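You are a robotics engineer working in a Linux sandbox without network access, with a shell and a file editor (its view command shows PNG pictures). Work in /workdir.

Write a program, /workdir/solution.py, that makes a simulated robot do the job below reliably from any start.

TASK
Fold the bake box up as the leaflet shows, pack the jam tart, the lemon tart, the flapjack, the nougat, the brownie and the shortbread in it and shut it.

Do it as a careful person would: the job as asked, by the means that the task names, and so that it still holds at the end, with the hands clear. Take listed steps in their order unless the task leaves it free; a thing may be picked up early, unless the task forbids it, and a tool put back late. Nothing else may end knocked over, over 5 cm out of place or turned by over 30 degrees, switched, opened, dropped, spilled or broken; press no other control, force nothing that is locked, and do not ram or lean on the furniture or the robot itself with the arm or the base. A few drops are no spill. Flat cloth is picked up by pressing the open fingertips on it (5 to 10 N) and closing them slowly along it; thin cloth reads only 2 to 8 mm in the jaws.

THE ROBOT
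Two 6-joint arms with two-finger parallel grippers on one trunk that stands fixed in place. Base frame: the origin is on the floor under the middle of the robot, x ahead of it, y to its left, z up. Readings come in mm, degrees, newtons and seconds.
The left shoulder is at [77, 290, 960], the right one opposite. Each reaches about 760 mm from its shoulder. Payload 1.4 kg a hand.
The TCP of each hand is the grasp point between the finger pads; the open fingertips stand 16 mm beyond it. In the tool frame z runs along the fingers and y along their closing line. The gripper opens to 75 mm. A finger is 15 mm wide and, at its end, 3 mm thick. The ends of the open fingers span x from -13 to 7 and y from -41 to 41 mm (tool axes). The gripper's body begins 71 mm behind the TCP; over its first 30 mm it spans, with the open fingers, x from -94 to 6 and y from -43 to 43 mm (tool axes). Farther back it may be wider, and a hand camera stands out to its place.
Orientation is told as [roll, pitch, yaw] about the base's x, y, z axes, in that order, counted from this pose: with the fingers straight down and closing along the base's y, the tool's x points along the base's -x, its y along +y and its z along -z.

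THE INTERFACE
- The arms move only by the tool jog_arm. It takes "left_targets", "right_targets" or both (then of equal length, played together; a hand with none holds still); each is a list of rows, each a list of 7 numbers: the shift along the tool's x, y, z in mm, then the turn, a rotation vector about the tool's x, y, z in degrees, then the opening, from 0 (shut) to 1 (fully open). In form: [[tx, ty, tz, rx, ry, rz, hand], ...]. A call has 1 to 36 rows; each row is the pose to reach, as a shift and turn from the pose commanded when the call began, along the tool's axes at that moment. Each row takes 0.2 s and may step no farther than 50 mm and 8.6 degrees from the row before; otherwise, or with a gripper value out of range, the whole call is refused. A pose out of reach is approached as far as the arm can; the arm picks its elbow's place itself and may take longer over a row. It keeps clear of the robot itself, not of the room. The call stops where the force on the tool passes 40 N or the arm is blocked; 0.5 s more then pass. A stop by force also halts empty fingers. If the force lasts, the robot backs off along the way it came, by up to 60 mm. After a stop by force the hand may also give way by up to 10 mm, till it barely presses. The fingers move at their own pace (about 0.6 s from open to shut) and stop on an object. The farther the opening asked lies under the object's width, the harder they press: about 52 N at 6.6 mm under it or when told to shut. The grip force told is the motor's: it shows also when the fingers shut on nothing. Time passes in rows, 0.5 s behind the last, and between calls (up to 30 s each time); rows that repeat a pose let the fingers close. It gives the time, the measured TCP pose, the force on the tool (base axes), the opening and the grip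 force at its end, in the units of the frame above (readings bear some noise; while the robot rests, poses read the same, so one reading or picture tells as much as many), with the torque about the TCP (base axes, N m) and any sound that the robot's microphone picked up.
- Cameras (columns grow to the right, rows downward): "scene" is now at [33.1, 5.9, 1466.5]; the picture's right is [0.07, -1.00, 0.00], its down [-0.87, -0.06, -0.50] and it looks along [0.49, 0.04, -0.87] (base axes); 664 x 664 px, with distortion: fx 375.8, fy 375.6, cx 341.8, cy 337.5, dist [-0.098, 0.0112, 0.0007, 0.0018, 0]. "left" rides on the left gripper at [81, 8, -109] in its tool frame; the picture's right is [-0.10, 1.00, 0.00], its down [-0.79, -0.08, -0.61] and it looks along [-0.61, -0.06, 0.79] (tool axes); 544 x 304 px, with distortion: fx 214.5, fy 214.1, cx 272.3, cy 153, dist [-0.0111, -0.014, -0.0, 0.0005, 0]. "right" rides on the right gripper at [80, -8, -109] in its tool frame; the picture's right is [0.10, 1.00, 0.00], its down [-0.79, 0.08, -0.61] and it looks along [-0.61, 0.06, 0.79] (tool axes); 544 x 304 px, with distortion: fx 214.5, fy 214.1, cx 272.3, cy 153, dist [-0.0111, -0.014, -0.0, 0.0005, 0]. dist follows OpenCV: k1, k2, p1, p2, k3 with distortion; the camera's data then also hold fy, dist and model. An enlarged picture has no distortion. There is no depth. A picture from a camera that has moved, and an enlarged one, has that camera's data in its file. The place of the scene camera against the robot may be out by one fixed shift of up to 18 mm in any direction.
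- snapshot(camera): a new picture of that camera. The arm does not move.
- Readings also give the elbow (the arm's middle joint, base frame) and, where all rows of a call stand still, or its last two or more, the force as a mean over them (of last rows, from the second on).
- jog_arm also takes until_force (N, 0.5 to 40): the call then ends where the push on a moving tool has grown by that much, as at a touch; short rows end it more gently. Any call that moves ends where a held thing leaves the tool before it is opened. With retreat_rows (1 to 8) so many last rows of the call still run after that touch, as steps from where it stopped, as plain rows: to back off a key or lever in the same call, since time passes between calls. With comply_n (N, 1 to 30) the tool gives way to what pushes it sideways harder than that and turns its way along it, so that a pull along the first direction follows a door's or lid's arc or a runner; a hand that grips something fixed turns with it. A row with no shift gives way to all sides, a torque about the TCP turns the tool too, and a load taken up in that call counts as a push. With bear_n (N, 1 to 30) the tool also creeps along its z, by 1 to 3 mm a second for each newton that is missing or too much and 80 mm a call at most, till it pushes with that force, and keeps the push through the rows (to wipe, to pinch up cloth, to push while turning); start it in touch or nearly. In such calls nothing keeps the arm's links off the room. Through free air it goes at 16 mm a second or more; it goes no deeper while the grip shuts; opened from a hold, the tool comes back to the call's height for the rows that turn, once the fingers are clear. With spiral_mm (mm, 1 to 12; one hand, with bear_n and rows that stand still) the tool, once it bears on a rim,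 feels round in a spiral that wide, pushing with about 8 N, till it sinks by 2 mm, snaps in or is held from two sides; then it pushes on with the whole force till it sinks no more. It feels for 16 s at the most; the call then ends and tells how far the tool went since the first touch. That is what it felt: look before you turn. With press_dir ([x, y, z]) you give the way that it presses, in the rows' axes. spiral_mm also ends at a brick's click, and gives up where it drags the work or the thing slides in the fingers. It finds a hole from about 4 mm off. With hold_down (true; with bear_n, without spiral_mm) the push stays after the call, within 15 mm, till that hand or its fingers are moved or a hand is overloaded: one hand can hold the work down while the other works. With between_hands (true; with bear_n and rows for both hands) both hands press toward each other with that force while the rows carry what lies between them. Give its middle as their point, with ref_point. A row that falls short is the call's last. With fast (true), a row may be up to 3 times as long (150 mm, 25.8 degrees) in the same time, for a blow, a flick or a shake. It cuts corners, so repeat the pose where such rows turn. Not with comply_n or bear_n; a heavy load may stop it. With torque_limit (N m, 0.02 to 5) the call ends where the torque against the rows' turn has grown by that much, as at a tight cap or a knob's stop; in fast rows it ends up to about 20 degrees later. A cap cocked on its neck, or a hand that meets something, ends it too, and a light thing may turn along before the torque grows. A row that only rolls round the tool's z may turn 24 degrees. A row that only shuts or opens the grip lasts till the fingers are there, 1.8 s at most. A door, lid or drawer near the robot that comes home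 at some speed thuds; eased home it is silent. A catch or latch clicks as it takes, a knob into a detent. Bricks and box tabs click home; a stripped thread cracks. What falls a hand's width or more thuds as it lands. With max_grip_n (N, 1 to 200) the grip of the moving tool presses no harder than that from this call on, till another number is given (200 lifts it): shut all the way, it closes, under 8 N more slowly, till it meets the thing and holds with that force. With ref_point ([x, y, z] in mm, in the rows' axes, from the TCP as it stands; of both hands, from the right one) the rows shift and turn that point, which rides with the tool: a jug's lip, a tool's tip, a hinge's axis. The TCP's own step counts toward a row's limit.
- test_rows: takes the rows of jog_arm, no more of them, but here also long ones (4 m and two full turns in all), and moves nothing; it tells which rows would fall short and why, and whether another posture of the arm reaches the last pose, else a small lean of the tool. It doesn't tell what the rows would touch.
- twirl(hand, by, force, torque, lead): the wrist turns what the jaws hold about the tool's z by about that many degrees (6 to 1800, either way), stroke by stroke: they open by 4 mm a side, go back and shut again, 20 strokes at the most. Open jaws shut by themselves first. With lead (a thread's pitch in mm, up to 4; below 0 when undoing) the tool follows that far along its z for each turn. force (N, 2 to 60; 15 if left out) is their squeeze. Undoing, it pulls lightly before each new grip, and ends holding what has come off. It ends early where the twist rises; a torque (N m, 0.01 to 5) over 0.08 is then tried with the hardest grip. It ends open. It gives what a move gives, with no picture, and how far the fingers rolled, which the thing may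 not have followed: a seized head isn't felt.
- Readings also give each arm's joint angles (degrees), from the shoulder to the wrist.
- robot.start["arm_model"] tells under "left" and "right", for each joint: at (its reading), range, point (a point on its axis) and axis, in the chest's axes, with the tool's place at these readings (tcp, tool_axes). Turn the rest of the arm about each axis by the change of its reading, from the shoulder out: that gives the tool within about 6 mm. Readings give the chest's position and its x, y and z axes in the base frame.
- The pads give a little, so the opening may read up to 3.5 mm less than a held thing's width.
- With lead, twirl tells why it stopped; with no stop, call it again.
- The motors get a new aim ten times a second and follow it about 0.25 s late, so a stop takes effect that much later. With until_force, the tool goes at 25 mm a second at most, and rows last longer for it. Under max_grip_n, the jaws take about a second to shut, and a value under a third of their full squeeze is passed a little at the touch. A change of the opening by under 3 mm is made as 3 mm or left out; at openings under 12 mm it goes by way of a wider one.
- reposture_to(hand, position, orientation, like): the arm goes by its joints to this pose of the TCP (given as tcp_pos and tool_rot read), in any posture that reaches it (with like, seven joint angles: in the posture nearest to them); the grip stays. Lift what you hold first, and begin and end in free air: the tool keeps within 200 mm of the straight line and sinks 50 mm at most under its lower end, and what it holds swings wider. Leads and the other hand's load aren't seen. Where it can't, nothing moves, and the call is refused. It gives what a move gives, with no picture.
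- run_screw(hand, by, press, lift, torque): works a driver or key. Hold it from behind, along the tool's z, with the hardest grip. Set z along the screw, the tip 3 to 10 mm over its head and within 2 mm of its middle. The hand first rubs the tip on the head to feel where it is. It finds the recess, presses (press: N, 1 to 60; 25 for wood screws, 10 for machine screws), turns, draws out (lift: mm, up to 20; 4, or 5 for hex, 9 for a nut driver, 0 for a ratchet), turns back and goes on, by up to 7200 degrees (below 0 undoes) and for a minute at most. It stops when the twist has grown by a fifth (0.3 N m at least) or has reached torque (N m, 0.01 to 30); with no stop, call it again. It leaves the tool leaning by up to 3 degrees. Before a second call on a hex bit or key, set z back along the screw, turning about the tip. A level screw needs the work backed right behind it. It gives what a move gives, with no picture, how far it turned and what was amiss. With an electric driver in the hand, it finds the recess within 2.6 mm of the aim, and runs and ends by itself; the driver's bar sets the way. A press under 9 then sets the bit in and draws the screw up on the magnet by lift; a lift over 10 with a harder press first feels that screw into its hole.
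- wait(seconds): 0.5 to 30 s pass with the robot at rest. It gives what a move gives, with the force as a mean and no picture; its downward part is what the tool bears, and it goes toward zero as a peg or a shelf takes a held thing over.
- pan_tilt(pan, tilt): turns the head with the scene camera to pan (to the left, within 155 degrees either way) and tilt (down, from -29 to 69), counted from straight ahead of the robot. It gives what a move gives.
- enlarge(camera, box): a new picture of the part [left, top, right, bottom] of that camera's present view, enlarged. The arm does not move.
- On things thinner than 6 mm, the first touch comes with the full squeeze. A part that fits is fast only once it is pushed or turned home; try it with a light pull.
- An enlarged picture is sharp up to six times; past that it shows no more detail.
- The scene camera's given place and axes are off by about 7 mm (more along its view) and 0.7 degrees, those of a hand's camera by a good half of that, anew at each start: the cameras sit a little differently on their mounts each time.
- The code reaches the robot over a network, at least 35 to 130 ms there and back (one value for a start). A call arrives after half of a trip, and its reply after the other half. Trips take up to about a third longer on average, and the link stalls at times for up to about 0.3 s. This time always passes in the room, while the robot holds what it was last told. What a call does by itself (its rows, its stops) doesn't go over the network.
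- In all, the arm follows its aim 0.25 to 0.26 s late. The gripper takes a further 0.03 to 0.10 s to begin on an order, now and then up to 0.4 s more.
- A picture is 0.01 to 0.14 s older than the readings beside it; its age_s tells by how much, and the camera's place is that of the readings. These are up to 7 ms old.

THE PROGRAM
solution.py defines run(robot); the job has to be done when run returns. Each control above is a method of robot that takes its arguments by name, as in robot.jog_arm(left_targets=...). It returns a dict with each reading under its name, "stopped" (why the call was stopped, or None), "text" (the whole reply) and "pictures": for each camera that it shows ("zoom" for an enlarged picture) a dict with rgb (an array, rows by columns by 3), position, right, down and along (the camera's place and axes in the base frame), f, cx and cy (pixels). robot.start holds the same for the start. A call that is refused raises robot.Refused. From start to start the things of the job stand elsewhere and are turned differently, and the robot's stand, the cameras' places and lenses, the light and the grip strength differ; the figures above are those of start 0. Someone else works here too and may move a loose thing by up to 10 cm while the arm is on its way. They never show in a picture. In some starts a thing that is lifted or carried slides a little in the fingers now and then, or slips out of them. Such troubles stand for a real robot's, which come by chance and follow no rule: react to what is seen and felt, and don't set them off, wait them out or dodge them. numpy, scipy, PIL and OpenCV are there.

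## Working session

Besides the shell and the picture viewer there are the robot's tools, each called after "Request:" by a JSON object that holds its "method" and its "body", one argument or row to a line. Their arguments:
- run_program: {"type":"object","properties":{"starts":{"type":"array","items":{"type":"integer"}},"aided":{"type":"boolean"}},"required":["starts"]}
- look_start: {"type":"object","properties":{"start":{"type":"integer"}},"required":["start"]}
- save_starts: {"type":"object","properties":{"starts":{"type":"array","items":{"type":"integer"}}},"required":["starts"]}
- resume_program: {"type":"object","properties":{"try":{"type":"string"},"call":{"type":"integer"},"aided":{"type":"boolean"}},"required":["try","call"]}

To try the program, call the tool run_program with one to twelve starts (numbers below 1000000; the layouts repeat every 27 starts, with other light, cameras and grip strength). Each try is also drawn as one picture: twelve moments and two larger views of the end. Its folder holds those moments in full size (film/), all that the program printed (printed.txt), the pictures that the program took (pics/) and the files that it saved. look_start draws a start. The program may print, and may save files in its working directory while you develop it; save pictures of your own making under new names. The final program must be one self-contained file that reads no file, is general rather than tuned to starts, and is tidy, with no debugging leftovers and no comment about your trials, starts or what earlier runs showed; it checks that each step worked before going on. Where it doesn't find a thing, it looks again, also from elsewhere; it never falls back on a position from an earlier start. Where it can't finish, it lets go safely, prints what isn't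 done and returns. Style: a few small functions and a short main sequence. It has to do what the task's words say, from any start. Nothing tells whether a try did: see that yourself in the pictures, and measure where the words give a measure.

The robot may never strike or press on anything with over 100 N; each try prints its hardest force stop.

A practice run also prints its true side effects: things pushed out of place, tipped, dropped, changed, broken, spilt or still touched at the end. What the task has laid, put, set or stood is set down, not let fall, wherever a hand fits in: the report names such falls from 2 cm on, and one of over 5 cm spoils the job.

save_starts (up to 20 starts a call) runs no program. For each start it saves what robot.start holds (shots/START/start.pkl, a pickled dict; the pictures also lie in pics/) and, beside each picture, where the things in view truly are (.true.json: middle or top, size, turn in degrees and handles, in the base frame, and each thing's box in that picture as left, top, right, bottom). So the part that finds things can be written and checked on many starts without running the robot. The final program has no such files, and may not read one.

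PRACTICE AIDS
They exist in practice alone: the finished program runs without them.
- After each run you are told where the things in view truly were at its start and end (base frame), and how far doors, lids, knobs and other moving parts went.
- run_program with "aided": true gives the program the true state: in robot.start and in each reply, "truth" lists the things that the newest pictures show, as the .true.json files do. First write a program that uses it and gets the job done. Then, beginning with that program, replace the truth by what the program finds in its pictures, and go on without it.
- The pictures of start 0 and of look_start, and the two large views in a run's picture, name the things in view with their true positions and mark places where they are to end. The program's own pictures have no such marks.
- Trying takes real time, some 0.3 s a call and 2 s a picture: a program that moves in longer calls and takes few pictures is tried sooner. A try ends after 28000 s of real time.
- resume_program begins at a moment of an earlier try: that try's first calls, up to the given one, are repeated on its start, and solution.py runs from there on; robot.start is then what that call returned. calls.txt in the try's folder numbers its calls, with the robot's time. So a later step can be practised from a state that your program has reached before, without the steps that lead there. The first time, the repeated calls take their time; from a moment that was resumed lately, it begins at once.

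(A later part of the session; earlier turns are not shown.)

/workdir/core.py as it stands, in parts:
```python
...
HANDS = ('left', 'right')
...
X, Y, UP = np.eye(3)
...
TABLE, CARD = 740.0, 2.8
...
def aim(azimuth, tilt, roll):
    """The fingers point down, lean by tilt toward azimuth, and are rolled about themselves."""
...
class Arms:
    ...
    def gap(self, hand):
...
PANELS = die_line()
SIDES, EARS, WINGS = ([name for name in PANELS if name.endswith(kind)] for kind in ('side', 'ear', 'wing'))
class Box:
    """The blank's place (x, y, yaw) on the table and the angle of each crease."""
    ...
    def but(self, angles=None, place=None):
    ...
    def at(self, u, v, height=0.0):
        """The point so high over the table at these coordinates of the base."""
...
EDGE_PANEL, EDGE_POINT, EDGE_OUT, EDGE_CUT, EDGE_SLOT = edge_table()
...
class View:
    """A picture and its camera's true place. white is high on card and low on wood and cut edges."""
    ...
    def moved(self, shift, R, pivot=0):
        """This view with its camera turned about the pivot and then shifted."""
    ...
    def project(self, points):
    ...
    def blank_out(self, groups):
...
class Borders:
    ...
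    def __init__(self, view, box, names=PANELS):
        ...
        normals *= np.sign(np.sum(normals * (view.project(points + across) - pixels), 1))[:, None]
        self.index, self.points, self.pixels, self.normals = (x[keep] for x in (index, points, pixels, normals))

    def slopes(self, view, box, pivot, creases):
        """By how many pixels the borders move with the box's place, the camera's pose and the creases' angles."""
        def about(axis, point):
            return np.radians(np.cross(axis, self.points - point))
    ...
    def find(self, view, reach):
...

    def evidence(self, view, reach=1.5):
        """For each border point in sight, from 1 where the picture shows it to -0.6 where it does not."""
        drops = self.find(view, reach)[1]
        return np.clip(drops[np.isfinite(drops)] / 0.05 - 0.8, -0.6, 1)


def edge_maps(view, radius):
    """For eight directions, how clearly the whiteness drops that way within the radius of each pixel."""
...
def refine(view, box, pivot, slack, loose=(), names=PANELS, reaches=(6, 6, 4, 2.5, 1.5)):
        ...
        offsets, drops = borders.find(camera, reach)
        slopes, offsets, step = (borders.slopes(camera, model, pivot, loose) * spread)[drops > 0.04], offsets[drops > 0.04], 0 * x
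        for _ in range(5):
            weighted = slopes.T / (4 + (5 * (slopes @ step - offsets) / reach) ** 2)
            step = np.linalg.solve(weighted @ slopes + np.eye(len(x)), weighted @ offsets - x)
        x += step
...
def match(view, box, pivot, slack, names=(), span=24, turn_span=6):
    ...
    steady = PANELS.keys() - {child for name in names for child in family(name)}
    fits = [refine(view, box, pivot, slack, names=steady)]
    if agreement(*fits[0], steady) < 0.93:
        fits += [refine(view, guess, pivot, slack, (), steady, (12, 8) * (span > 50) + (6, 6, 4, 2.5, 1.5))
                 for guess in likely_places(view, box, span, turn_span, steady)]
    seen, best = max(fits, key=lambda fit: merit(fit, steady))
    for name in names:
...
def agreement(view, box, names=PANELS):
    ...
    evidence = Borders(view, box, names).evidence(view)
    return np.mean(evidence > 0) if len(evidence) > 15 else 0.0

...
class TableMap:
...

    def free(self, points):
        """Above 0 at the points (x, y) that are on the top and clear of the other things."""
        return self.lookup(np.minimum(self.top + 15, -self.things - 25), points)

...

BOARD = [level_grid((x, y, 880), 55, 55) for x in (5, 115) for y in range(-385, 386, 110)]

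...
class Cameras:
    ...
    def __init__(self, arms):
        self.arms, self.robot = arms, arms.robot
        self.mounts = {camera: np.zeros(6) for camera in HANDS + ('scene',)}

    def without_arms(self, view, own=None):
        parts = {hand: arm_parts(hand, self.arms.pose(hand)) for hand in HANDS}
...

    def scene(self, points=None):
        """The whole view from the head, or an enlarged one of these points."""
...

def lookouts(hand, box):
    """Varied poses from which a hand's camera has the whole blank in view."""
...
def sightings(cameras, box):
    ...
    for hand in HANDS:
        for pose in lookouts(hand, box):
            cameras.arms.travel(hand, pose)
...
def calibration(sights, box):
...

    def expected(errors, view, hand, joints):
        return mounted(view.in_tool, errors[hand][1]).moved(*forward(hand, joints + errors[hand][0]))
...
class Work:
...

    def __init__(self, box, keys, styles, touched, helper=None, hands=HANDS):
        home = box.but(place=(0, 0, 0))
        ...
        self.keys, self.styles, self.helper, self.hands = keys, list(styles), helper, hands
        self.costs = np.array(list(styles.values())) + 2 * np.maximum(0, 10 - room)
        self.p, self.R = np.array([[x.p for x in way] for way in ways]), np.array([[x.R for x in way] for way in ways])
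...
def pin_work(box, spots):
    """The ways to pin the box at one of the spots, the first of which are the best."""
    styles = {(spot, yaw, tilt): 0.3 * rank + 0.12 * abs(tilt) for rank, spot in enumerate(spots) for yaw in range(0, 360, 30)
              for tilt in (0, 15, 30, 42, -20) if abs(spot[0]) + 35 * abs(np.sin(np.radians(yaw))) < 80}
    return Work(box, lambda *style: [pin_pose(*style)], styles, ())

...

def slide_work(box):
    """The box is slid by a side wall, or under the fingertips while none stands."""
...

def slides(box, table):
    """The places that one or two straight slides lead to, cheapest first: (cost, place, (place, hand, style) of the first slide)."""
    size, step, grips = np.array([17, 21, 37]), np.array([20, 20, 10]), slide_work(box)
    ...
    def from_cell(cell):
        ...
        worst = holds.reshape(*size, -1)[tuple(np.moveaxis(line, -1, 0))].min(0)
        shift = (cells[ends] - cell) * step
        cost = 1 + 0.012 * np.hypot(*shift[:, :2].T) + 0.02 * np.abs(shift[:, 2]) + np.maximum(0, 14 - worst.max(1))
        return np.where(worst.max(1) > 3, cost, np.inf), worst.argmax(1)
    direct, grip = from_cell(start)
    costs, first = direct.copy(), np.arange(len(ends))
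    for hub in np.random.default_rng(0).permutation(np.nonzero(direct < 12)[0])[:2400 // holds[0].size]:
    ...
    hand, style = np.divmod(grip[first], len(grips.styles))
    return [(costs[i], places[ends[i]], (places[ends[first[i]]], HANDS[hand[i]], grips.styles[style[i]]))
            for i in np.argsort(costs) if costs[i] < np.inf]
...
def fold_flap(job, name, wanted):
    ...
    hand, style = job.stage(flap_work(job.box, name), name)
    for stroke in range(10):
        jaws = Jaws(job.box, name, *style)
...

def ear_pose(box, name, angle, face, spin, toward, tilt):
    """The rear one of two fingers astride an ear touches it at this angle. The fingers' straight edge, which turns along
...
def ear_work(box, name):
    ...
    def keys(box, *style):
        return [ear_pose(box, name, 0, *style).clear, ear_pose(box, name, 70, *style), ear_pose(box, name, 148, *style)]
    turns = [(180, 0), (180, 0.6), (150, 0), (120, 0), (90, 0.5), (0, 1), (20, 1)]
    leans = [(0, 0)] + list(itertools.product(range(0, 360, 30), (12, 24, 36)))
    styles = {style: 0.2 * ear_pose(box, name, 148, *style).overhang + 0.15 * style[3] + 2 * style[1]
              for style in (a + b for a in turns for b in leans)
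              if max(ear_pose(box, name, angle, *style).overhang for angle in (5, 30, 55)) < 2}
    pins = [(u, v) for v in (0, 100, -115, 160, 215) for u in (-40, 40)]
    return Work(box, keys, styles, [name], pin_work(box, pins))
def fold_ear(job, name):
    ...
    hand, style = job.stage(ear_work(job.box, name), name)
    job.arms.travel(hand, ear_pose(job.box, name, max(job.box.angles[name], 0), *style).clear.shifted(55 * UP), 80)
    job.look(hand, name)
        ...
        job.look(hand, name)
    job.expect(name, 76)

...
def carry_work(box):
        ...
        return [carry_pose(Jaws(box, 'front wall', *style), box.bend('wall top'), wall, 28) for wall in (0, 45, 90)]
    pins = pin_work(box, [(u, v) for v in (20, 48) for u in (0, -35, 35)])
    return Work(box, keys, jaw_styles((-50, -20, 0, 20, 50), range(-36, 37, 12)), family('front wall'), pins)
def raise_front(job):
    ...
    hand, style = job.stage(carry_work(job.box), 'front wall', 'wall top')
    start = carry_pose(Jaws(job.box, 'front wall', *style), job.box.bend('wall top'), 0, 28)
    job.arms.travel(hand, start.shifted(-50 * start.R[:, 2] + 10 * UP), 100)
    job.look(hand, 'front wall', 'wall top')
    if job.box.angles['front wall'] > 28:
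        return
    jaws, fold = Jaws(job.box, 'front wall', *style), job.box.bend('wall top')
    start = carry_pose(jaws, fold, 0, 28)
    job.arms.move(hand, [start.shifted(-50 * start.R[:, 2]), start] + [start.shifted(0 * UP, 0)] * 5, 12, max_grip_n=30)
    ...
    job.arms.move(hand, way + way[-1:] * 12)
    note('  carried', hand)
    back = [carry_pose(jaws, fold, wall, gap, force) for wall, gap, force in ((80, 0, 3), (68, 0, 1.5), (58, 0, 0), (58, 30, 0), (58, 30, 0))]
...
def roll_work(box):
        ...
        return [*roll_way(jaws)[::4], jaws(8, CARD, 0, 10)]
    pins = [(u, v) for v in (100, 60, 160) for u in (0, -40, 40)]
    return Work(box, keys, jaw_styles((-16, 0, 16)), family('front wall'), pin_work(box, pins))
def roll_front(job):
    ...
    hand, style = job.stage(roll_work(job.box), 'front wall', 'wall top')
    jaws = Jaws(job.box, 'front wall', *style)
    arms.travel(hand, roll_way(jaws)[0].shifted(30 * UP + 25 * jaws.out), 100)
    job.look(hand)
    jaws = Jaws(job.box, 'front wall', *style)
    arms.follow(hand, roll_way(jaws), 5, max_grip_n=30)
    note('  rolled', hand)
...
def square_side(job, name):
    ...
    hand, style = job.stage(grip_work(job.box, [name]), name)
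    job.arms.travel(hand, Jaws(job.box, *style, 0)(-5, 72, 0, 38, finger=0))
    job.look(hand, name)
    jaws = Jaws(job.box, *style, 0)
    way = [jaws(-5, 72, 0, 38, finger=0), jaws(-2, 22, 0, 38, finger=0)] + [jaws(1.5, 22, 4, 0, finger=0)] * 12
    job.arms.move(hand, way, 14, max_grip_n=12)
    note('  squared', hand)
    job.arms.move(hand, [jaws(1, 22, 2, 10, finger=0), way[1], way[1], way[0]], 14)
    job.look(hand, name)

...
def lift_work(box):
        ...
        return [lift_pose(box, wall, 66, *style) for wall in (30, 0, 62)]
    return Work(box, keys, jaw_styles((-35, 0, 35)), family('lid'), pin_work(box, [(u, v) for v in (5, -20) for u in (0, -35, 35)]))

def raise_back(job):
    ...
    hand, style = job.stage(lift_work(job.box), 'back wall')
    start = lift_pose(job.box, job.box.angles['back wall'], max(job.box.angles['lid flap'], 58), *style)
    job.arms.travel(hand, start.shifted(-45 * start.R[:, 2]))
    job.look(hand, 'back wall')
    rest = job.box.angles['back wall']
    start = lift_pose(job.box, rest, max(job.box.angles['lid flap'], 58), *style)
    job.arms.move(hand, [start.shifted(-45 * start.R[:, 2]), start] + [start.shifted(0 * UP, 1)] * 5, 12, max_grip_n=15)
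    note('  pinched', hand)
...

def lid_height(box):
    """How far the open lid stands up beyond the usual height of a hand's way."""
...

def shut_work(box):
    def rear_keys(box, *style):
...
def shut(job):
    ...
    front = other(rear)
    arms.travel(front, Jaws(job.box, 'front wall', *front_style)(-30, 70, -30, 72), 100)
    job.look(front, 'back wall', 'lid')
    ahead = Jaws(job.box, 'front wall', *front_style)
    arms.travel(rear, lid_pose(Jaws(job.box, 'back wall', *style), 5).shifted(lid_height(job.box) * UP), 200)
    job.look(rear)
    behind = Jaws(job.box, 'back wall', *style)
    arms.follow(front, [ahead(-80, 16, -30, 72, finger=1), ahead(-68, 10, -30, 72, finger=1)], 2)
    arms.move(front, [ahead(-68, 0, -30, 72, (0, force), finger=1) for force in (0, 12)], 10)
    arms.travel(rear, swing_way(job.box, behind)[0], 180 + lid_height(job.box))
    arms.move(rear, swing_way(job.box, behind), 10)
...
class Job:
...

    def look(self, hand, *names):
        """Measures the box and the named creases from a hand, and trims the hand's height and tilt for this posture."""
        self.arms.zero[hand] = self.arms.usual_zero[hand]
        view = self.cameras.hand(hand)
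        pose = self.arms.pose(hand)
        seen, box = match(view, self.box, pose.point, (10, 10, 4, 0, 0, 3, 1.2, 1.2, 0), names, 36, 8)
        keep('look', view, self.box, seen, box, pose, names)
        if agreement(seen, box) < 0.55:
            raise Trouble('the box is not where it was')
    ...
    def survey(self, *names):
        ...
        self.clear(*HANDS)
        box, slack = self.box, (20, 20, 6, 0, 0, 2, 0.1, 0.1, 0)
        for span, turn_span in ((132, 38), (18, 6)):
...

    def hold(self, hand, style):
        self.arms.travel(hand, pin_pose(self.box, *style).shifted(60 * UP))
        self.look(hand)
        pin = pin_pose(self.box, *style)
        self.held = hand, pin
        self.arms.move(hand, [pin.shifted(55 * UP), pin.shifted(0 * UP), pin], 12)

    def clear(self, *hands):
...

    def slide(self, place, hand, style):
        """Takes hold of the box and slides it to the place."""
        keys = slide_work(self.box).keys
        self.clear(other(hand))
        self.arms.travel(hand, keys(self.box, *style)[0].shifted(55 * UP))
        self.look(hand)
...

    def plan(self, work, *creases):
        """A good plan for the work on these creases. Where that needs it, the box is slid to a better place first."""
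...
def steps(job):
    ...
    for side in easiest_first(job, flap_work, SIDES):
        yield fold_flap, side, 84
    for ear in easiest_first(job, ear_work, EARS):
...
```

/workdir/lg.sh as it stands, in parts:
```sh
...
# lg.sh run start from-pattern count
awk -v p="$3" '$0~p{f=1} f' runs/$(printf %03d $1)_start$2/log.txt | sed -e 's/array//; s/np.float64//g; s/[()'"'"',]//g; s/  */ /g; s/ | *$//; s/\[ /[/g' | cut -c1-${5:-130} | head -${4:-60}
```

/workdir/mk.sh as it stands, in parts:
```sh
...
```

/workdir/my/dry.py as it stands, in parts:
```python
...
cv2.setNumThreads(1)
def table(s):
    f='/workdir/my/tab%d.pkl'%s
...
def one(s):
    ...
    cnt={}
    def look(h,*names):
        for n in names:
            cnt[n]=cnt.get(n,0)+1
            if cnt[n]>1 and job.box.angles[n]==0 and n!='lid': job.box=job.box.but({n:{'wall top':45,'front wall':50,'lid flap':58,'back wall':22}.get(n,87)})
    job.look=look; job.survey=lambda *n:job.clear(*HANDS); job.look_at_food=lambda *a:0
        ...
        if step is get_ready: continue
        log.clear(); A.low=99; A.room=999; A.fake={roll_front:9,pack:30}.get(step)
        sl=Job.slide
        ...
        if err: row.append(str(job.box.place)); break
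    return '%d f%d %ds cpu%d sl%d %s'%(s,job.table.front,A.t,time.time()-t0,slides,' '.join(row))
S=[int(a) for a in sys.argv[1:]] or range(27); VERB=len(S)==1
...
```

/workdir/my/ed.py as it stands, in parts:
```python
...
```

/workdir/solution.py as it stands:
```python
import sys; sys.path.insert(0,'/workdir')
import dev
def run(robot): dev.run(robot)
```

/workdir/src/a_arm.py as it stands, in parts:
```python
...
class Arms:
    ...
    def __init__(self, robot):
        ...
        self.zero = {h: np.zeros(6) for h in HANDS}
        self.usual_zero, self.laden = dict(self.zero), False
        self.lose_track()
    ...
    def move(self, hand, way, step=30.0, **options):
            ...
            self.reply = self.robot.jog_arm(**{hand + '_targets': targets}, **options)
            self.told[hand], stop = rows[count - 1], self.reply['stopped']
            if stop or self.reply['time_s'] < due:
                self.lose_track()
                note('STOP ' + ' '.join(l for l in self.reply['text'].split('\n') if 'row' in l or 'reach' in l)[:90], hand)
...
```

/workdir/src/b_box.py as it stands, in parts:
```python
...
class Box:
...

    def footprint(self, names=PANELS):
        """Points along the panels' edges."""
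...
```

```bash
cd /workdir && PYTHONPATH=my python3 - <<'EOF'
from ed import *
sub(C,'''        self.index, self.points, self.pixels, self.normals = (x[keep] for x in (index, points, pixels, normals))
''','''        self.index, self.points, self.pixels, self.normals = (x[keep] for x in (index, points, pixels, normals))
        lengths = np.clip(np.linalg.norm(spacing[keep], axis=1), 4, 12)
        crowd = np.maximum(0, 1 - cdist(self.pixels, self.pixels) / lengths[:, None]) * (self.normals @ self.normals.T > 0.7)
        self.weights = lengths / 6 / crowd.sum(1)
''')
between(C,"    def evidence(","def edge_maps",'''    def evidence(self, view, reach=1.5):
        """For each border point in sight, its share of the picture's edges: counted against it where the picture shows none."""
        drops = self.find(view, reach)[1]
        return (self.weights * np.clip(drops / 0.04 - 1, -1, 1))[np.isfinite(drops)]


''')
sub(C,"    return np.mean(evidence > 0) if len","    return 0.5 + 0.5 * evidence.sum() / np.abs(evidence).sum() if len")
sub(C,"""        slopes, offsets, step = (borders.slopes(camera, model, pivot, loose) * spread)[drops > 0.04], offsets[drops > 0.04], 0 * x
        for _ in range(5):
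            weighted = slopes.T / (4 + (5 * (slopes @ step - offsets) / reach) ** 2)
""","""        slopes, offsets, step = borders.slopes(camera, model, pivot, loose) * spread, np.nan_to_num(offsets), 0 * x
        for _ in range(5):
            weighted = slopes.T * borders.weights * (drops > 0.04) / (4 + (5 * (slopes @ step - offsets) / reach) ** 2)
""")
sub(C,"""    fits = [refine(view, box, pivot, slack, names=steady)]
    if agreement(*fits[0], steady) < 0.93:
        fits += [refine(view, guess, pivot, slack, (), steady, (12, 8) * (span > 50) + (6, 6, 4, 2.5, 1.5))
                 for guess in likely_places(view, box, span, turn_span, steady)]
""","""    fits = [refine(view, guess, pivot, slack, (), steady, (12, 8) * (span > 50) + (6, 6, 4, 2.5, 1.5))
            for guess in (box, *likely_places(view, box, span, turn_span, steady))]
""")
EOF
./mk.sh; cd my; time python3 u6.py 064 0 2 21 24 | cut -c1-120
```

```text
064:0:007_look 0.99>0.99(0.99) [0 0 0] {RS: (8 12 0)} {}
064:0:021_look 0.83>0.98(0.99) [0 0 0] {LBE: (-2 -4 -29)} {LFE: (-3 -29)}
064:0:042_look 0.91>0.79(0.74) [ 2 -5 -1] {WT: (48 47 47)} {RFE: (81 70)}
064:0:055_look 0.75>0.95(0.93) [-5  3  0] {RS: (91 84 90)} {}
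064:2:001_look 1.00>1.00(0.99) [2 2 0] {RS: (6 9 0)} {}
064:2:005_look 0.85>0.83(0.97) [10  3 -2] {RS: (60 77 54)} {}
064:2:016_look 0.92>0.89(0.96) [ 2 -5  0] {LS: (71 57 71)} {RFE: (-3 -37) RBE: (-11 -37)}
064:2:065_look 0.74>0.86(0.79) [-5 -3 -1] {FW: (11 0 0) WT: (33 46 45)} {}
064:2:066_look 0.68>0.76(0.41) [-1 -3  0] {FW: (23 22 48) WT: (47 48 41)} {}
064:2:069_look 0.70>0.83(0.72) [-7 -4  0] {FW: (14 19 23) WT: (54 47 41)} {RBE: (72 46)}
064:2:078_look 0.86>0.93(0.90) [18 10  2] {} {WT: (46 34)}
064:2:081_look 0.91>0.79(0.83) [  1 -12  -4] {} {RFE: (78 89)}
064:2:082_survey 0.70>0.98(0.00) [ 4 -1  0] {FW: (41 42 45) WT: (39 38 29)} {RFE: (78 89)}
064:2:084_look 0.52>0.74(0.73) [-12  -3  -3] {} {RFE: (75 89)}
064:2:085_survey 0.88>0.93(0.00) [5 2 1] {FW: (43 44 73) WT: (93 83 84)} {LS: (68 91) RFE: (75 89)}
064:2:087_look 0.83>0.89(0.88) [-20 -10   3] {} {LS: (69 91)}
064:21:001_look 0.99>1.00(0.98) [3 0 0] {RS: (5 9 0)} {}
064:21:017_look 0.77>0.84(1.00) [6 3 0] {LS: (80 62 71)} {RFE: (0 -40) RBE: (-10 -40)}
064:21:018_look 0.87>0.87(0.98) [7 2 0] {LS: (56 58 76)} {RFE: (-1 -40) RBE: (-10 -40)}
064:21:019_look 0.89>0.86(0.97) [4 1 0] {LS: (84 69 82)} {RFE: (-1 -40) RBE: (-10 -40)}
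064:21:020_look 0.77>0.78(0.84) [12  1  1] {LS: (68 59 80)} {LFE: (4 -11) RFE: (-1 -40) RBE: (-10 -40)}
064:21:021_look 0.85>0.80(0.90) [7 0 0] {LS: (79 68 86)} {LFE: (4 -11) RFE: (-1 -40) RBE: (-10 -40)}
064:21:022_look 0.85>0.80(0.85) [14  2  0] {LS: (81 56 81)} {LFE: (6 -13) RFE: (-1 -40) RBE: (-10 -40)}
064:21:025_look 0.78>0.80(0.86) [ 0 -1  0] {LFE: (-15 -15 -23)} {LBE: (-7 -23) RFE: (0 -40) RBE: (-10 -40)}
064:24:015_look 0.96>0.98(0.98) [ 1 -1  0] {RS: (0 10 0)} {LFE: (-2 -16)}
064:24:021_look 0.92>0.99(0.95) [-2  4 -1] {RS: (67 67 78)} {LFE: (-2 -16) RBE: (2 -7)}
064:24:022_look 0.94>0.97(0.94) [-2  2 -1] {RS: (77 71 82)} {LFE: (-2 -16) RFE: (-2 -17) RBE: (2 -17)}
064:24:023_look 0.74>0.91(0.95) [ 1 -2  0] {RS: (83 73 82)} {LFE: (-2 -16) RFE: (0 -36) RBE: (2 -37)}
064:24:038_look 0.95>0.97(0.93) [1 1 0] {RBE: (-10 -10 -43)} {}
064:24:055_look 0.88>0.99(0.76) [ 2 -5 -1] {FW: (37 34 68) WT: (33 36 34)} {}
064:24:067_look 0.89>0.91(0.86) [12 -9 -4] {} {}
064:24:068_survey 0.83>0.88(0.00) [-1  0  0] {FW: (37 34 24) WT: (43 45 45)} {}
064:24:070_look 0.85>0.83(0.82) [7 2 1] {} {}
064:24:071_survey 0.83>0.89(0.00) [-1  0  0] {FW: (56 47 69) WT: (51 59 70)} {}
064:24:073_look 0.72>0.79(0.78) [-1 -5 -1] {} {}
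064:24:074_look 0.72>0.75(0.55) [-1 -9  0] {FW: (93 93 90) WT: (98 182 179)} {}
064:24:075_survey 0.77>0.85(0.00) [-2 -1  0] {FW: (86 88 90) WT: (110 141 179)} {}
064:24:077_look 0.56>0.52(0.67) [  5 -10   0] {} {WT: (137 179) LFE: (81 90)}
064:24:078_look 0.51>0.68(0.54) [ 0 -2  0] {FW: (85 82 90) WT: (4 144 179)} {}
277 err old [ 2.2  4.7  8.5 12.6 26. ] new [ 1.6  2.8  4.5  6.3 14.5] ag [74.9 79.8 89.9 95.3] t [0.3 0.4 0.7 3.  3.7]
ang old [ 2.5  9.  22.1 34.6 91.9] new [ 2.   4.   9.1 19.6 33.9]
real	1m50.034s
user	2m51.090s
sys	0m2.831s
```

```bash
cd /workdir && PYTHONPATH=my python3 - <<'EOF'
from ed import *
sub(CV,"""        self.mounts = {camera: np.zeros(6) for camera in HANDS + ('scene',)}
""","""        self.mounts, self.in_tool = {camera: np.zeros(6) for camera in HANDS + ('scene',)}, {}
""")
between(CV,"    def without_arms(","    def scene(",'''    def without_arms(self, view, own=None, pose=None):
        parts = [arm_parts(hand, pose)[:3] if hand == own else arm_parts(hand, self.arms.pose(hand)) for hand in HANDS]
        view.blank_out(sum(parts, BOARD))
        return view

    def as_from(self, hand, pose):
        """The hand's last picture, as if taken in this pose."""
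        view = mounted(self.in_tool[hand], self.mounts[hand]).moved(pose.p, pose.R)
        view.in_tool = self.in_tool[hand]
        return self.without_arms(view, hand, pose)

    def hand(self, hand):
        self.arms.wait(0.5)
        p, R = self.arms.read(hand)
        self.in_tool[hand] = View(self.robot.snapshot(camera=hand)['pictures'][hand]).moved(-p, R.T, p)
        return self.as_from(hand, self.arms.pose(hand))

    def lookout(self, hand, near, box, names):
        """The pose round the given one from which the hand's camera best tells the box's place and the named creases."""
        idle, walls, loose = arm_balls(other(hand), [self.arms.pose(other(hand))]), box.balls(), [*names, *set(box.loose()) - set(names)]
        side, options = unit(near.R[:, 1] * [1, 1, 0]), []
        spread = np.r_[HAND_SLACK, [15 if name in names else 8 for name in loose]]
        for back, across, height in itertools.product((-40, 0, 50, 100), (-70, 0, 70), (70, 115, 160)):
            pose = near.shifted(back * np.cross(UP, side) + across * side + max(0, TABLE + height - near.point[2]) * UP)
            room = min(3 * reach(hand, [pose]) + 10, clearance(arm_balls(hand, [pose]), idle), room_round(pose, walls), 640 - pose.hull()[:, 0].max())
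            view = self.as_from(hand, pose)
            borders = Borders(view, box)
            slopes = borders.slopes(view, box, near.point, loose) * spread * np.sqrt(borders.weights[:, None]) / 6
            doubts = np.sqrt(np.diag(np.linalg.inv(slopes.T @ slopes + np.eye(len(spread))))) * spread
            cost = doubts[[0, 1, 2, 5]].sum() + 0.5 * doubts[9:9 + len(names)].sum() + 300 / (10 + np.sum(borders.points[:, 2] < TABLE + 5))
            options.append((cost + 0.01 * np.linalg.norm(pose.p - near.p) + max(0, 30 - room), pose))
        return min(options, key=lambda option: option[0])[1]

''')
sub(CV,"BOARD = [","HAND_SLACK, HEAD_SLACK = (10, 10, 4, 0, 0, 3, 1.2, 1.2, 0), (20, 20, 6, 0, 0, 2, 0.1, 0.1, 0)\nBOARD = [")
sub(CV,"def lookouts(","def overviews("); sub(CV,"in lookouts(","in overviews(")
sub(H,"""    def look(self, hand, *names):
        \"\"\"Measures the box and the named creases from a hand, and trims the hand's height and tilt for this posture.\"\"\"
        self.arms.zero[hand] = self.arms.usual_zero[hand]
""","""    def look(self, hand, near, *names):
        \"\"\"Measures the box and the named creases from a hand near that pose, and trims the hand's height and tilt for the posture.\"\"\"
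        self.arms.zero[hand] = self.arms.usual_zero[hand]
        if not self.arms.laden:
            self.arms.travel(hand, self.cameras.lookout(hand, near, self.box, names), self.box.height() + 60)
""")
sub(H,"match(view, self.box, pose.point, (10, 10, 4, 0, 0, 3, 1.2, 1.2, 0), names, 36, 8)","match(view, self.box, pose.point, HAND_SLACK, names, 36, 8)")
sub(H,"if agreement(seen, box) < 0.55:","if agreement(seen, box) < 0.65:")
between(H,"        box, slack = self.box","    def expect",'''        for box, *spans in ((self.box, 132, 38), (self.box.but(place=(430, 150, 0)), 264, 180)):
            for span, turn_span in (spans, (18, 6)):
                view = self.cameras.scene(np.vstack([box.footprint() + span * way for way in (X, -X, Y, -Y)] + [box.at(0, 0, 200)]))
                seen, box = match(view, box, view.eye, HEAD_SLACK, names, span, turn_span)
            keep('survey', view, self.box, seen, box, None, names)
            if agreement(seen, box) > 0.62:
                self.box = box
                return
        raise Trouble('the box is not to be seen')

    def suppose(self, name, angle):
        """Tells the next look at which angle a crease should be now."""
        self.box = self.box.but({name: self.box.angles[name] + angle - self.box.bend(name)})

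''')
sub(B,"    def footprint(",'''    def height(self):
        return self.footprint()[:, 2].max() - TABLE

    def footprint(''')
sub(H,"""        self.arms.travel(hand, pin_pose(self.box, *style).shifted(60 * UP))
        self.look(hand)
        pin = pin_pose(self.box, *style)
        self.held = hand, pin
        self.arms.move(hand, [pin.shifted(55 * UP), pin.shifted(0 * UP), pin], 12)
""","""        self.look(hand, pin_pose(self.box, *style))
        pin = pin_pose(self.box, *style)
        self.hover(hand, pin)
        self.held = hand, pin
        self.arms.move(hand, [pin.shifted(0 * UP), pin], 12)
""")
sub(H,"    def hold(self",'''    def hover(self, hand, pose):
        """Brings a hand to rest straight above the pose, clear of the box."""
        self.arms.travel(hand, pose.shifted(max(20, TABLE + 68 - pose.point[2]) * UP), self.box.height() + 22)

    def hold(self''')
between(H,"        self.arms.travel(hand, keys(self.box, *style)[0].shifted(55 * UP))","    def plan(",'''        self.look(hand, keys(self.box, *style)[0])
        way = [keys(self.box.but(place=on), *style) for on in np.linspace(self.box.place, self.box.place + shift, 12)]
        self.hover(hand, way[0][0])
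        self.arms.move(hand, way[0][:1] * 3 + way[0][1:] * 4, 12, max_grip_n=12)
        if self.arms.gap(hand) > way[0][1].gap + 6:
            raise Trouble('the fingers do not close on the side wall')
        self.arms.move(hand, [poses[1] for poses in way + way[-1:]], 12)
        note('  slid', hand)
        self.box, last = self.box.but(place=self.box.place + shift), way[-1][0].shifted(0 * UP)
        self.arms.move(hand, [last] * 3 + [last.shifted(55 * UP)], 14)
        self.look(hand, last)

''')
sub(H,'''    def slide(self, place, hand, style):
        """Takes hold of the box and slides it to the place."""''','''    def slide(self, shift, hand, style):
        """Slides and turns the box by so much (x, y, yaw)."""''')
# planner
sub(D,"touched, helper=None, hands=HANDS):","touched, helper=None, hands=HANDS, berth=10):")
sub(D,"np.maximum(0, 10 - room)","np.maximum(0, berth - room)")
sub(D,"[pin_pose(*style)], styles, ())","[pin_pose(*style)], styles, (), berth=16)")
between(D,"def slide_work","def slides",'''def push_work(box):
    """The ways to push the flat blank straight at its centre of weight, with both fingertips on the table against an edge."""
    def keys(box, heading, roll, tilt):
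        yaw = box.place[2] + heading
        ahead, R = polar(X, Y, yaw), aim(yaw, tilt, roll)
        corner = max(([-8, 0, 15.5], [5, 0, 15.5]), key=lambda point: R @ point @ (0.2 * ahead - UP))
        spot = box.at(*{0: (-138, 55), 90: (0, -175), 180: (138, 55), 270: (0, 305)}[heading])
        return [Pose(spot - away * ahead, R, 70, force * ahead - 5 * UP, np.array(corner)) for away, force in ((18, 0), (0, 2))]
    styles = {(heading, roll, tilt): 0.1 * abs(tilt) for heading in range(0, 360, 90) for roll in (0, 180) for tilt in range(-36, 37, 12)}
    return Work(box, keys, styles, (), berth=0)


def slide_work(box):
    """The box is slid by a side wall, or pushed while none stands."""
    sides = [side for side in SIDES if box.angles[side] > 70]
    return grip_work(box, sides) if sides else push_work(box)


def room_at(box, table, places):
    """Above 0 at the places where the box lies on the table, clear of all else."""
    points = box.but(place=(0, 0, 0)).footprint()
    return table.free((points @ turn(UP, -places[:, 2]))[..., :2] + places[:, None, :2], 15 if box.height() > 40 else 60).min(1)


''')
sub(C,'''    def free(self, points):
        """Above 0 at the points (x, y) that are on the top and clear of the other things."""
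        return self.lookup(np.minimum(self.top + 15,''','''    def free(self, points, overhang):
        """Above 0 at the points (x, y) that are on the top, or nearly, and clear of the other things."""
        return self.lookup(np.minimum(self.top + overhang,''')
sub(D,"""        shift = (cells[ends] - cell) * step
""","""        shift = (cells[ends] - cell) * step
        if grips.styles[0][0] not in SIDES:
            aheads = np.array([polar(X, Y, box.place[2] + heading) for heading, _, _ in grips.styles * 2])
            worst[np.linalg.norm(np.cross(shift[:, None] * [1, 1, 9], aheads), axis=2) > 0.2 * shift @ aheads.T] = -99
""")
sub(D,"(places[ends[first[i]]], HANDS","(places[ends[first[i]]] - box.place, HANDS")
sub(D,"(cost, place, (place, hand, style)","(cost, place, (shift, hand, style)")
# steps
between(E,"    for stroke in range(10):","def ear_pose",'''    presses = 0
    for _ in range(12):
        job.look(hand, Jaws(job.box, name, *style)(22, 56, -2.5, 75), name)
        rest, jaws = job.box.bend(name), Jaws(job.box, name, *style)
        if rest >= wanted - 4 * max(0, presses - 1):
            return
        nip = rest < locked
        depth = min(69 - length * np.cos(np.radians(rest)), 30 if nip else 1.27 * length)
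        job.hover(hand, jaws(depth, 40, -2.5, 75))
        arms.move(hand, [jaws(depth, height, -2.5, 75) for height in (40, 22, 7, -1, -1)]
                  + [jaws(depth, CARD, -2.5, 75, (0, PRESS if nip else 18), share=0.3 * nip)] * 2, 12)
        if nip:
            nip_stroke(arms, hand, jaws, depth, length, rest, 26 if rest < 8 else 36)
            job.suppose(name, rest + 12)
        elif overfold(arms, hand, jaws, depth, length, 146, 34):
            job.suppose(name, 82)
            presses += 1
        else:
            locked = min(rest + 4, 55)
    raise Trouble(f'the {name} does not stay up')


''')
between(E,"    job.arms.travel(hand, ear_pose(","    job.expect(name, 76)",'''    job.look(hand, ear_pose(job.box, name, max(job.box.angles[name], 0), *style).clear, name)
    for peak in (148, 156, 164):
        if job.box.angles[name] > 76:
            return
        way = [ear_pose(job.box, name, angle, *style) for angle in np.linspace(job.box.angles[name], peak, 14)]
        job.hover(hand, way[0].clear)
        job.arms.move(hand, [way[0].clear, way[0].clear] + way + way[-1:], 14)
        job.arms.wait(8)
        note('  swept')
        back = [ear_pose(job.box, name, angle, *style).shifted(0 * UP) for angle in np.linspace(peak, 65, 7)]
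        job.arms.move(hand, back + [back[-1].shifted(55 * UP)], 14)
        job.suppose(name, 85)
        job.look(hand, back[-1], name)
''')
sub(E,"return [ear_pose(box, name, 0, *style).clear,","return [ear_pose(box, name, min(box.angles[name], 0), *style).clear,")
sub(E,"""              if max(ear_pose(box, name, angle, *style).overhang for angle in (5, 30, 55)) < 2}
""","""              if max(ear_pose(box, name, angle, *style).overhang for angle in (5, 30, 55)) < 2 and room_round(keys(box, *style)[0].shifted(25 * UP), walls) > 7}
""")
sub(E,"    leans = [(0, 0)] + list(itertools.product(range(0, 360, 30), (12, 24, 36)))\n","    walls, leans = box.balls(), [(0, 0)] + list(itertools.product(range(0, 360, 30), (12, 24, 36)))\n")
EOF
./mk.sh; cd my; python3 - <<'EOF'
from draw import *
import time
for n in EARS[2:]:
  for a in (0,-10,-35):
    b=Box((343,277,-7),{'right side':87,n:a}); t=time.time(); w=ear_work(b,n); import collections; print(n,a,len(w.styles),dict(collections.Counter(s[:2] for s in w.styles)),round(time.time()-t,1))
EOF
```

```text
right front ear 0 93 {(180, 0): 16, (180, 0.6): 16, (150, 0): 9, (120, 0): 11, (90, 0.5): 12, (0, 1): 16, (20, 1): 13} 0.9
right front ear -10 77 {(180, 0): 13, (180, 0.6): 13, (150, 0): 14, (120, 0): 6, (90, 0.5): 12, (0, 1): 16, (20, 1): 3} 0.7
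right front ear -35 49 {(180, 0): 7, (180, 0.6): 7, (150, 0): 14, (120, 0): 4, (90, 0.5): 10, (0, 1): 3, (20, 1): 4} 0.5
right back ear 0 101 {(180, 0): 16, (180, 0.6): 16, (150, 0): 16, (120, 0): 12, (90, 0.5): 12, (0, 1): 16, (20, 1): 13} 0.8
right back ear -10 83 {(180, 0): 13, (180, 0.6): 13, (150, 0): 14, (120, 0): 12, (90, 0.5): 12, (0, 1): 16, (20, 1): 3} 0.7
right back ear -35 57 {(180, 0): 8, (180, 0.6): 8, (150, 0): 14, (120, 0): 8, (90, 0.5): 12, (0, 1): 3, (20, 1): 4} 0.5
```

```bash
cd /workdir && grep -h -i "heard" runs/06*/log.txt | sort | uniq -c; PYTHONPATH=my python3 - <<'EOF'
from ed import *
sub(H,"self.box.height() + 60)","self.box.height() + 70)")
sub(C,"np.clip(drops / 0.04 - 1, -1, 1))","np.clip(drops / 0.04 - 1, np.where(EDGE_CUT[self.index], -1, -0.3), 1))")
sub(E,"wanted - 4 * max(0, presses - 1)","wanted - 3 * max(0, presses - 2)")
sub(H,"fold_flap, side, 84","fold_flap, side, 85")
sub(D,'''at one of the spots, the first of which are the best."""
    styles = {(spot, yaw, tilt): 0.3 * rank + 0.12 * abs(tilt) for rank, spot in enumerate(spots) for''','''at one of the spots, each of which has its cost."""
    styles = {(spot, yaw, tilt): cost + 0.12 * abs(tilt) for spot, cost in spots.items() for''')
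sub(E,"pins = [(u, v) for v in (0, 100, -115, 160, 215) for u in (-40, 40)]","pins = {(u, v): abs(v) / 90 for v in (0, 100, -115, 160, 215) for u in (-40, 40)}")
sub(E,"pins = pin_work(box, [(u, v) for v in (20, 48) for u in (0, -35, 35)])","pins = pin_work(box, {(u, v): (v + 10) / 12 for v in (-10, 15, 40) for u in (0, -35, 35)})")
sub(E,"pins = [(u, v) for v in (100, 60, 160) for u in (0, -40, 40)]","pins = {(u, v): abs(v - 100) / 40 for v in (100, 45, 160) for u in (0, -40, 40)}")
sub(G,"pin_work(box, [(u, v) for v in (5, -20) for u in (0, -35, 35)]))","pin_work(box, {(u, v): (5 - v) / 25 for v in (5, -20) for u in (0, -35, 35)}))")
sub(E,"""    start = carry_pose(Jaws(job.box, 'front wall', *style), job.box.bend('wall top'), 0, 28)
    job.arms.travel(hand, start.shifted(-50 * start.R[:, 2] + 10 * UP), 100)
    job.look(hand, 'front wall', 'wall top')
    if job.box.angles['front wall'] > 28:
        return
""","""    job.look(hand, carry_pose(Jaws(job.box, 'front wall', *style), job.box.bend('wall top'), 0, 28), 'front wall', 'wall top')
""")
between(E,"    start = carry_pose(jaws, fold, 0, 28)","    note('  carried'","""    rest = job.box.angles['front wall'] * (job.box.angles['front wall'] > 6)
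    start = carry_pose(jaws, fold, rest, 28)
    job.hover(hand, start.shifted(-45 * start.R[:, 2]))
    job.arms.move(hand, [start.shifted(-45 * start.R[:, 2]), start] + [start.shifted(0 * UP, 0)] * 5, 12, max_grip_n=30)
    note('  pinched', hand)
    if not 1.2 < job.arms.gap(hand) < 6:
        raise Trouble('the inner wall is not in the fingers')
    job.arms.follow(hand, [carry_pose(jaws, fold, wall, 0, min(4, wall / 4)) for wall in [*np.linspace(rest + 8, 92, 10), 92]], 4)
    job.arms.wait(3)
""")
sub(E,"""    job.look(hand, 'front wall', 'wall top')
    job.expect('front wall', 28)""","""    job.suppose('front wall', 45)
    job.look(hand, back[-1], 'front wall', 'wall top')
    job.expect('front wall', 28)""")
sub(E,"""    jaws = Jaws(job.box, 'front wall', *style)
    arms.travel(hand, roll_way(jaws)[0].shifted(30 * UP + 25 * jaws.out), 100)
    job.look(hand)
    jaws = Jaws(job.box, 'front wall', *style)
""","""    job.look(hand, roll_way(Jaws(job.box, 'front wall', *style))[0])
    jaws = Jaws(job.box, 'front wall', *style)
    job.hover(hand, roll_way(jaws)[0].shifted(10 * UP + 25 * jaws.out))
""")
sub(E,"""    job.look(hand, 'front wall', 'wall top')
    job.expect('front wall', 80)
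    job.expect('wall top', 160)""","""    if arms.clicks < 2:
        job.survey('front wall', 'wall top')
        job.expect('front wall', 80)
        job.expect('wall top', 125)
        job.box = job.box.but({name: 90 for name in family('front wall')})""")
sub(A,"self.usual_zero, self.laden = dict(self.zero), False","self.usual_zero, self.laden, self.clicks = dict(self.zero), False, 0")
sub(A,"""            self.told[hand], stop = rows[count - 1], self.reply['stopped']
""","""            self.told[hand], stop = rows[count - 1], self.reply['stopped']
            self.clicks += self.reply['text'].count('click')
""")
sub(E,"""    job.arms.travel(hand, Jaws(job.box, *style, 0)(-5, 72, 0, 38, finger=0))
    job.look(hand, name)
""","""    job.look(hand, Jaws(job.box, *style, 0)(-5, 72, 0, 38, finger=0), name)
""")
sub(E,"""    job.arms.move(hand, way, 14, max_grip_n=12)
    note('  squared', hand)
    job.arms.move(hand, [jaws(1, 22, 2, 10, finger=0), way[1], way[1], way[0]], 14)
    job.look(hand, name)""","""    job.hover(hand, way[1])
    job.arms.move(hand, way, 14, max_grip_n=12)
    note('  squared', hand)
    if not 1.2 < job.arms.gap(hand) < 6:
        raise Trouble(f'the {name} is not in the fingers')
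    job.arms.move(hand, [jaws(1, 22, 2, 10, finger=0), way[1], way[1], way[0]], 14)
    job.suppose(name, 89)""")
sub(F,"job.look(hand)","job.look(hand, taken)")
sub(G,"""    start = lift_pose(job.box, job.box.angles['back wall'], max(job.box.angles['lid flap'], 58), *style)
    job.arms.travel(hand, start.shifted(-45 * start.R[:, 2]))
    job.look(hand, 'back wall')
""","""    job.look(hand, lift_pose(job.box, job.box.angles['back wall'], 58, *style), 'back wall')
""")
sub(G,"""    job.arms.move(hand, [start.shifted(-45 * start.R[:, 2]), start] + [start.shifted(0 * UP, 1)]""","""    job.hover(hand, start.shifted(-45 * start.R[:, 2]))
    job.arms.move(hand, [start.shifted(-45 * start.R[:, 2]), start] + [start.shifted(0 * UP, 1)]""")
sub(G,"""    job.look(hand, 'back wall')
    job.expect""","""    job.suppose('back wall', 22)
    job.look(hand, way[-1], 'back wall')
    job.expect""")
sub(G,"""    arms.travel(front, Jaws(job.box, 'front wall', *front_style)(-30, 70, -30, 72), 100)
    job.look(front, 'back wall', 'lid')
    ahead = Jaws(job.box, 'front wall', *front_style)
    arms.travel(rear, lid_pose(Jaws(job.box, 'back wall', *style), 5).shifted(lid_height(job.box) * UP), 200)
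    job.look(rear)
""","""    job.look(front, Jaws(job.box, 'front wall', *front_style)(-30, 70, -30, 72), 'back wall', 'lid')
    ahead = Jaws(job.box, 'front wall', *front_style)
    job.hover(front, ahead(-80, 16, -30, 72, finger=1))
    job.look(rear, lid_pose(Jaws(job.box, 'back wall', *style), 5))
""")
between(G,"def lid_height","def shut_work","")
sub(G,"180 + lid_height(job.box)","job.box.height() + 70")
sub('my/dry.py',"def look(h,*names):","def look(h,near,*names):\n        if not A.laden: A.travel(h,p:=job.cameras.lookout(h,near,job.box,names),job.box.height()+70); looks.append((h,p,job.box,names,dict(A.P)))")
sub('my/dry.py',"if cnt[n]>1 and job.box.angles[n]==0 and n!='lid'","if cnt[n]==2 and n!='lid'")
sub('my/dry.py',"    cnt={}\n","    cnt={}; looks=[]; A.clicks=2; job.cameras=Cameras.__new__(Cameras); job.cameras.arms=A; job.cameras.mounts={h:np.zeros(6) for h in HANDS}; job.cameras.in_tool=INTOOL\n")
sub('my/dry.py',"def table(s):","""import dev
INTOOL={h:dev.load('/workdir/runs/064_start24/%03d_look.pkl'%n)['args'][0].in_tool for h,n in (('left',1),('right',35))}
for v in INTOOL.values(): v.white=np.zeros_like(v.white)
def table(s):""")
sub('my/dry.py',"{roll_front:9,pack:30}","{roll_front:9,pack:30,raise_front:2.5,square_side:2.5,raise_back:2.5}")
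sub('my/dry.py',"    return '%d f%d","    pickle.dump(looks,open('/workdir/my/looks%d.pkl'%s,'wb'))\n    return '%d f%d")
EOF
./mk.sh; cd my; time python3 dry.py 6 | sed 's/np.float64//g; s/array//g' | cut -c1-230
```

```text
      1     heard: click, click
LS ["plan -15 -> 17 (([-80., -60.,   0.]), 'left', (180, 180, -36))", 'plan 17 left (-1, 20, 0) None'] [479. 184.  32.] low 10 room 402 
RS ['plan 20 left (1, -10, -30) None'] [479. 184.  32.] low 10 room 474 
RBE ['plan 21 left (120, 0, 180, 12) ((-40, -115), 0, 30)'] [479. 184.  32.] low 10 room 71 
LFE ['plan 17 right (180, 0.6, 120, 24) ((40, 160), 270, 0)'] [479. 184.  32.] low 10 room 81 
LBE ["plan 3 -> 24 (([-60., -20., -40.]), 'left', ('left side', -1, 0))", 'plan 24 left (180, 0.6, 0, 0) ((40, -115), 30, 15)'] [419. 164.  -8.] low 8 room 55 
RFE ['plan 18 right (120, 0, 180, 24) ((-40, 160), 30, 0)'] [419. 164.  -8.] low 10 room 143 
WT ['plan 24 left (-1, 0, 16) None'] [419. 164.  -8.] low 10 room 144 
raise_front ["plan -3 -> 12 (([ 60., -20., -60.]), 'left', ('left side', 1, 0))", 'plan 12 right (1, -24, -50) ((0, 15), 330, 30)'] [479. 144. -68.] low 10 room 40 
LS ["plan 25 left ('left side', 1, 0) None"] [479. 144. -68.] low 10 room 37 
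RS ["plan 23 left ('right side', -1, 15) None"] [479. 144. -68.] low 6 room 337 
roll_front ["plan -2 -> 25 (([-60., -20.,  50.]), 'left', ('left side', 1, 0))", 'plan 25 right (-1, 0, 16) ((-40, 160), 300, 0)'] [419. 124. -18.] low 6 room 53 
RLW ['plan 16 left (1, 10, 30) None'] [419. 124. -18.] low 2 room 77 
LLW ["plan -0 -> 25 (([140.,  20.,  70.]), 'left', ('left side', -1, 15))", 'plan 25 left (-1, 0, 0) None'] [559. 144.  52.] low 12 room 345 
LF ['plan 15 left (1, -20, 0) None'] [559. 144.  52.] low 30 room 378 
raise_back ["plan -63 -> 19 (([-180.,   40.,  -60.]), 'left', ('left side', -1, 15))", 'plan 19 left (-1, 0, -35) ((0, -20), 90, 30)'] [379. 184.  -8.] low 0 room 49 
JT ["picks {'left': -20, 'right': 20}", "plan 11 -> 20 (([  40., -120.,    0.]), 'left', ('left side', -1, 0))", 'plan 20 right (0, 15) None'] [419.  64.  -8.] low 10 room 148 
LT ["picks {'left': -84, 'right': 20}", 'plan 21 right (0, 35) None'] [419.  64.  -8.] low 10 room 175 
F ["picks {'left': -3, 'right': 20}", 'plan 20 right (0, 10) None'] [419.  64.  -8.] low 10 room 220 
N ["picks {'left': -58, 'right': 20}", 'plan 24 right (90, 20) None'] [419.  64.  -8.] low 10 room 221 
B ["picks {'left': 14, 'right': 20}", 'plan 20 left (0, 10) None'] [419.  64.  -8.] low 6 room 234 
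S ["picks {'left': -23, 'right': 17}", 'plan 25 right (0, 25) None'] [419.  64.  -8.] low 10 room 238 
shut ['plan 21 left (1, -10, 0) (-1, 0, 0)'] [419.  64.  -8.] low 1 room 70 
6 f288 840s cpu44 sl7 
real	0m45.467s
user	0m43.246s
sys	0m2.195s
```

```bash
cd /workdir/my; time python3 dry.py 0 1 2 3 4 5 7 8 9 10 11 12 13 16 19 20 21 22 23 24 25 26 2>&1 | cut -c1-200
```

```text
0 f256 841s cpu43 sl6 
1 f260 845s cpu46 sl7 shut(16 l-5 j3=93z192)
2 f244 863s cpu54 sl8 
3 f224 866s cpu50 sl9 
4 f244 886s cpu62 sl8 
5 f292 923s cpu54 sl12 
7 f248 885s cpu51 sl8 shut>(25 l-6 j3=94z196)
8 f240 883s cpu54 sl9 
9 f220 834s cpu46 sl6 
10 f260 874s cpu47 sl7 shut>(25 l-5 j3=93z196)
11 f220 807s cpu44 sl5 shut(18 l-6 j3=94z193)
12 f184 871s cpu46 sl8 
13 f216 925s cpu53 sl10 
16 f252 890s cpu49 sl9 
19 f248 785s cpu47 sl5 raise_front>(5) shut(18 l-7 j3=95z193)
20 f220 889s cpu50 sl9 raise_front>(2) roll_front>>(6 l-10 j2=14z24) shut>(21 l-6 j3=94z196)
21 f132 901s cpu50 sl10 
22 f168 871s cpu51 sl8 raise_back(17 l-10 j3=98z82)
23 f304 873s cpu38 sl8 
24 f104 810s cpu51 sl6 
25 f180 909s cpu46 sl11 shut(17 l-5 j3=93z192)
26 f224 814s cpu34 sl6 
real	9m5.747s
user	17m7.286s
sys	0m37.649s
```

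```bash
cd /workdir/my; cat > u9.py <<'EOF'
import sys; S=sys.argv[1]; sys.argv=sys.argv[:1]
from dry import *
from draw import sheet
L=pickle.load(open('/workdir/my/looks%s.pkl'%S,'rb')); ims=[]
class A: pass
for i,(h,p,box,names,P) in enumerate(L):
    c=Cameras.__new__(Cameras); c.arms=A(); c.arms.pose=lambda h:P[h]; c.mounts={h:np.zeros(6) for h in HANDS}; c.in_tool=INTOOL
    v=c.as_from(h,p); im=np.full((304,544,3),90,'u1')
    for n in PANELS:
        q=box.footprint([n]); q=q[v.depth(q)>20]
        if len(q)>2: cv2.fillPoly(im,[v.project(q).astype('i4')],(200,200,200))
    im[np.isnan(v.white)]=20; B=Borders(v,box)
    for q in B.pixels: cv2.circle(im,tuple(int(x) for x in q),2,(0,160,0),-1)
    cv2.putText(im,'%d %s z%d %s'%(i,h[0],p.point[2]-TABLE,' '.join(dev.SHORT[n] for n in names)),(5,295),0,1.1,(0,255,255),2)
    if names or p.R[2,2]>-.75: ims.append(cv2.resize(im,(272,152),interpolation=cv2.INTER_AREA))
sheet(ims[:30],6)
EOF
python3 u9.py 0
```

```text
Traceback (most recent call last):
  File "/workdir/my/u9.py", line 4, in <module>
    L=pickle.load(open('/workdir/my/looks%s.pkl'%S,'rb')); ims=[]
                  ~~~~^^^^^^^^^^^^^^^^^^^^^^^^^^^^^^^^^^
FileNotFoundError: [Errno 2] No such file or directory: '/workdir/my/looksrange(0, 27).pkl'
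```

View /workdir/my/v.jpg

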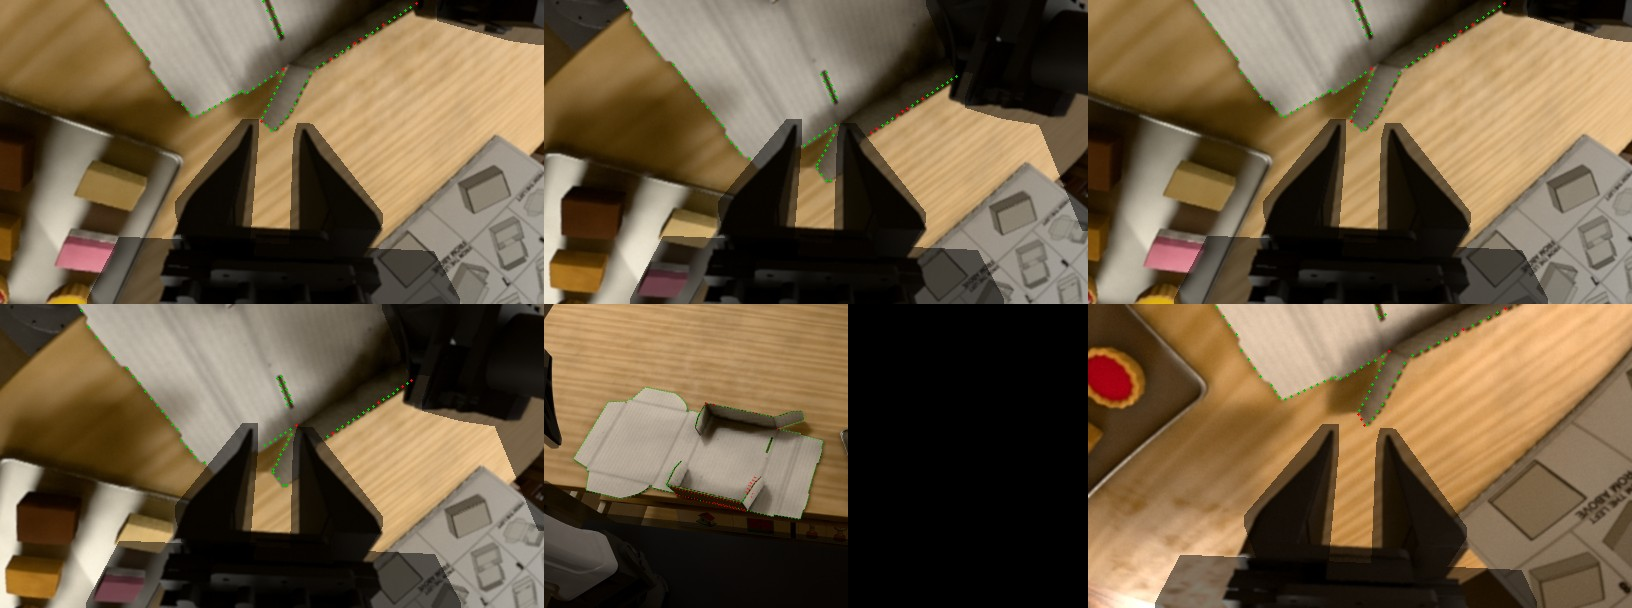

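```bash
cd /workdir/my; sed -i "s/S=sys.argv\[1\]/SS=sys.argv[1]/; s/%S,/%SS,/" u9.py; python3 u9.py 0
```

```text
(no output)
```

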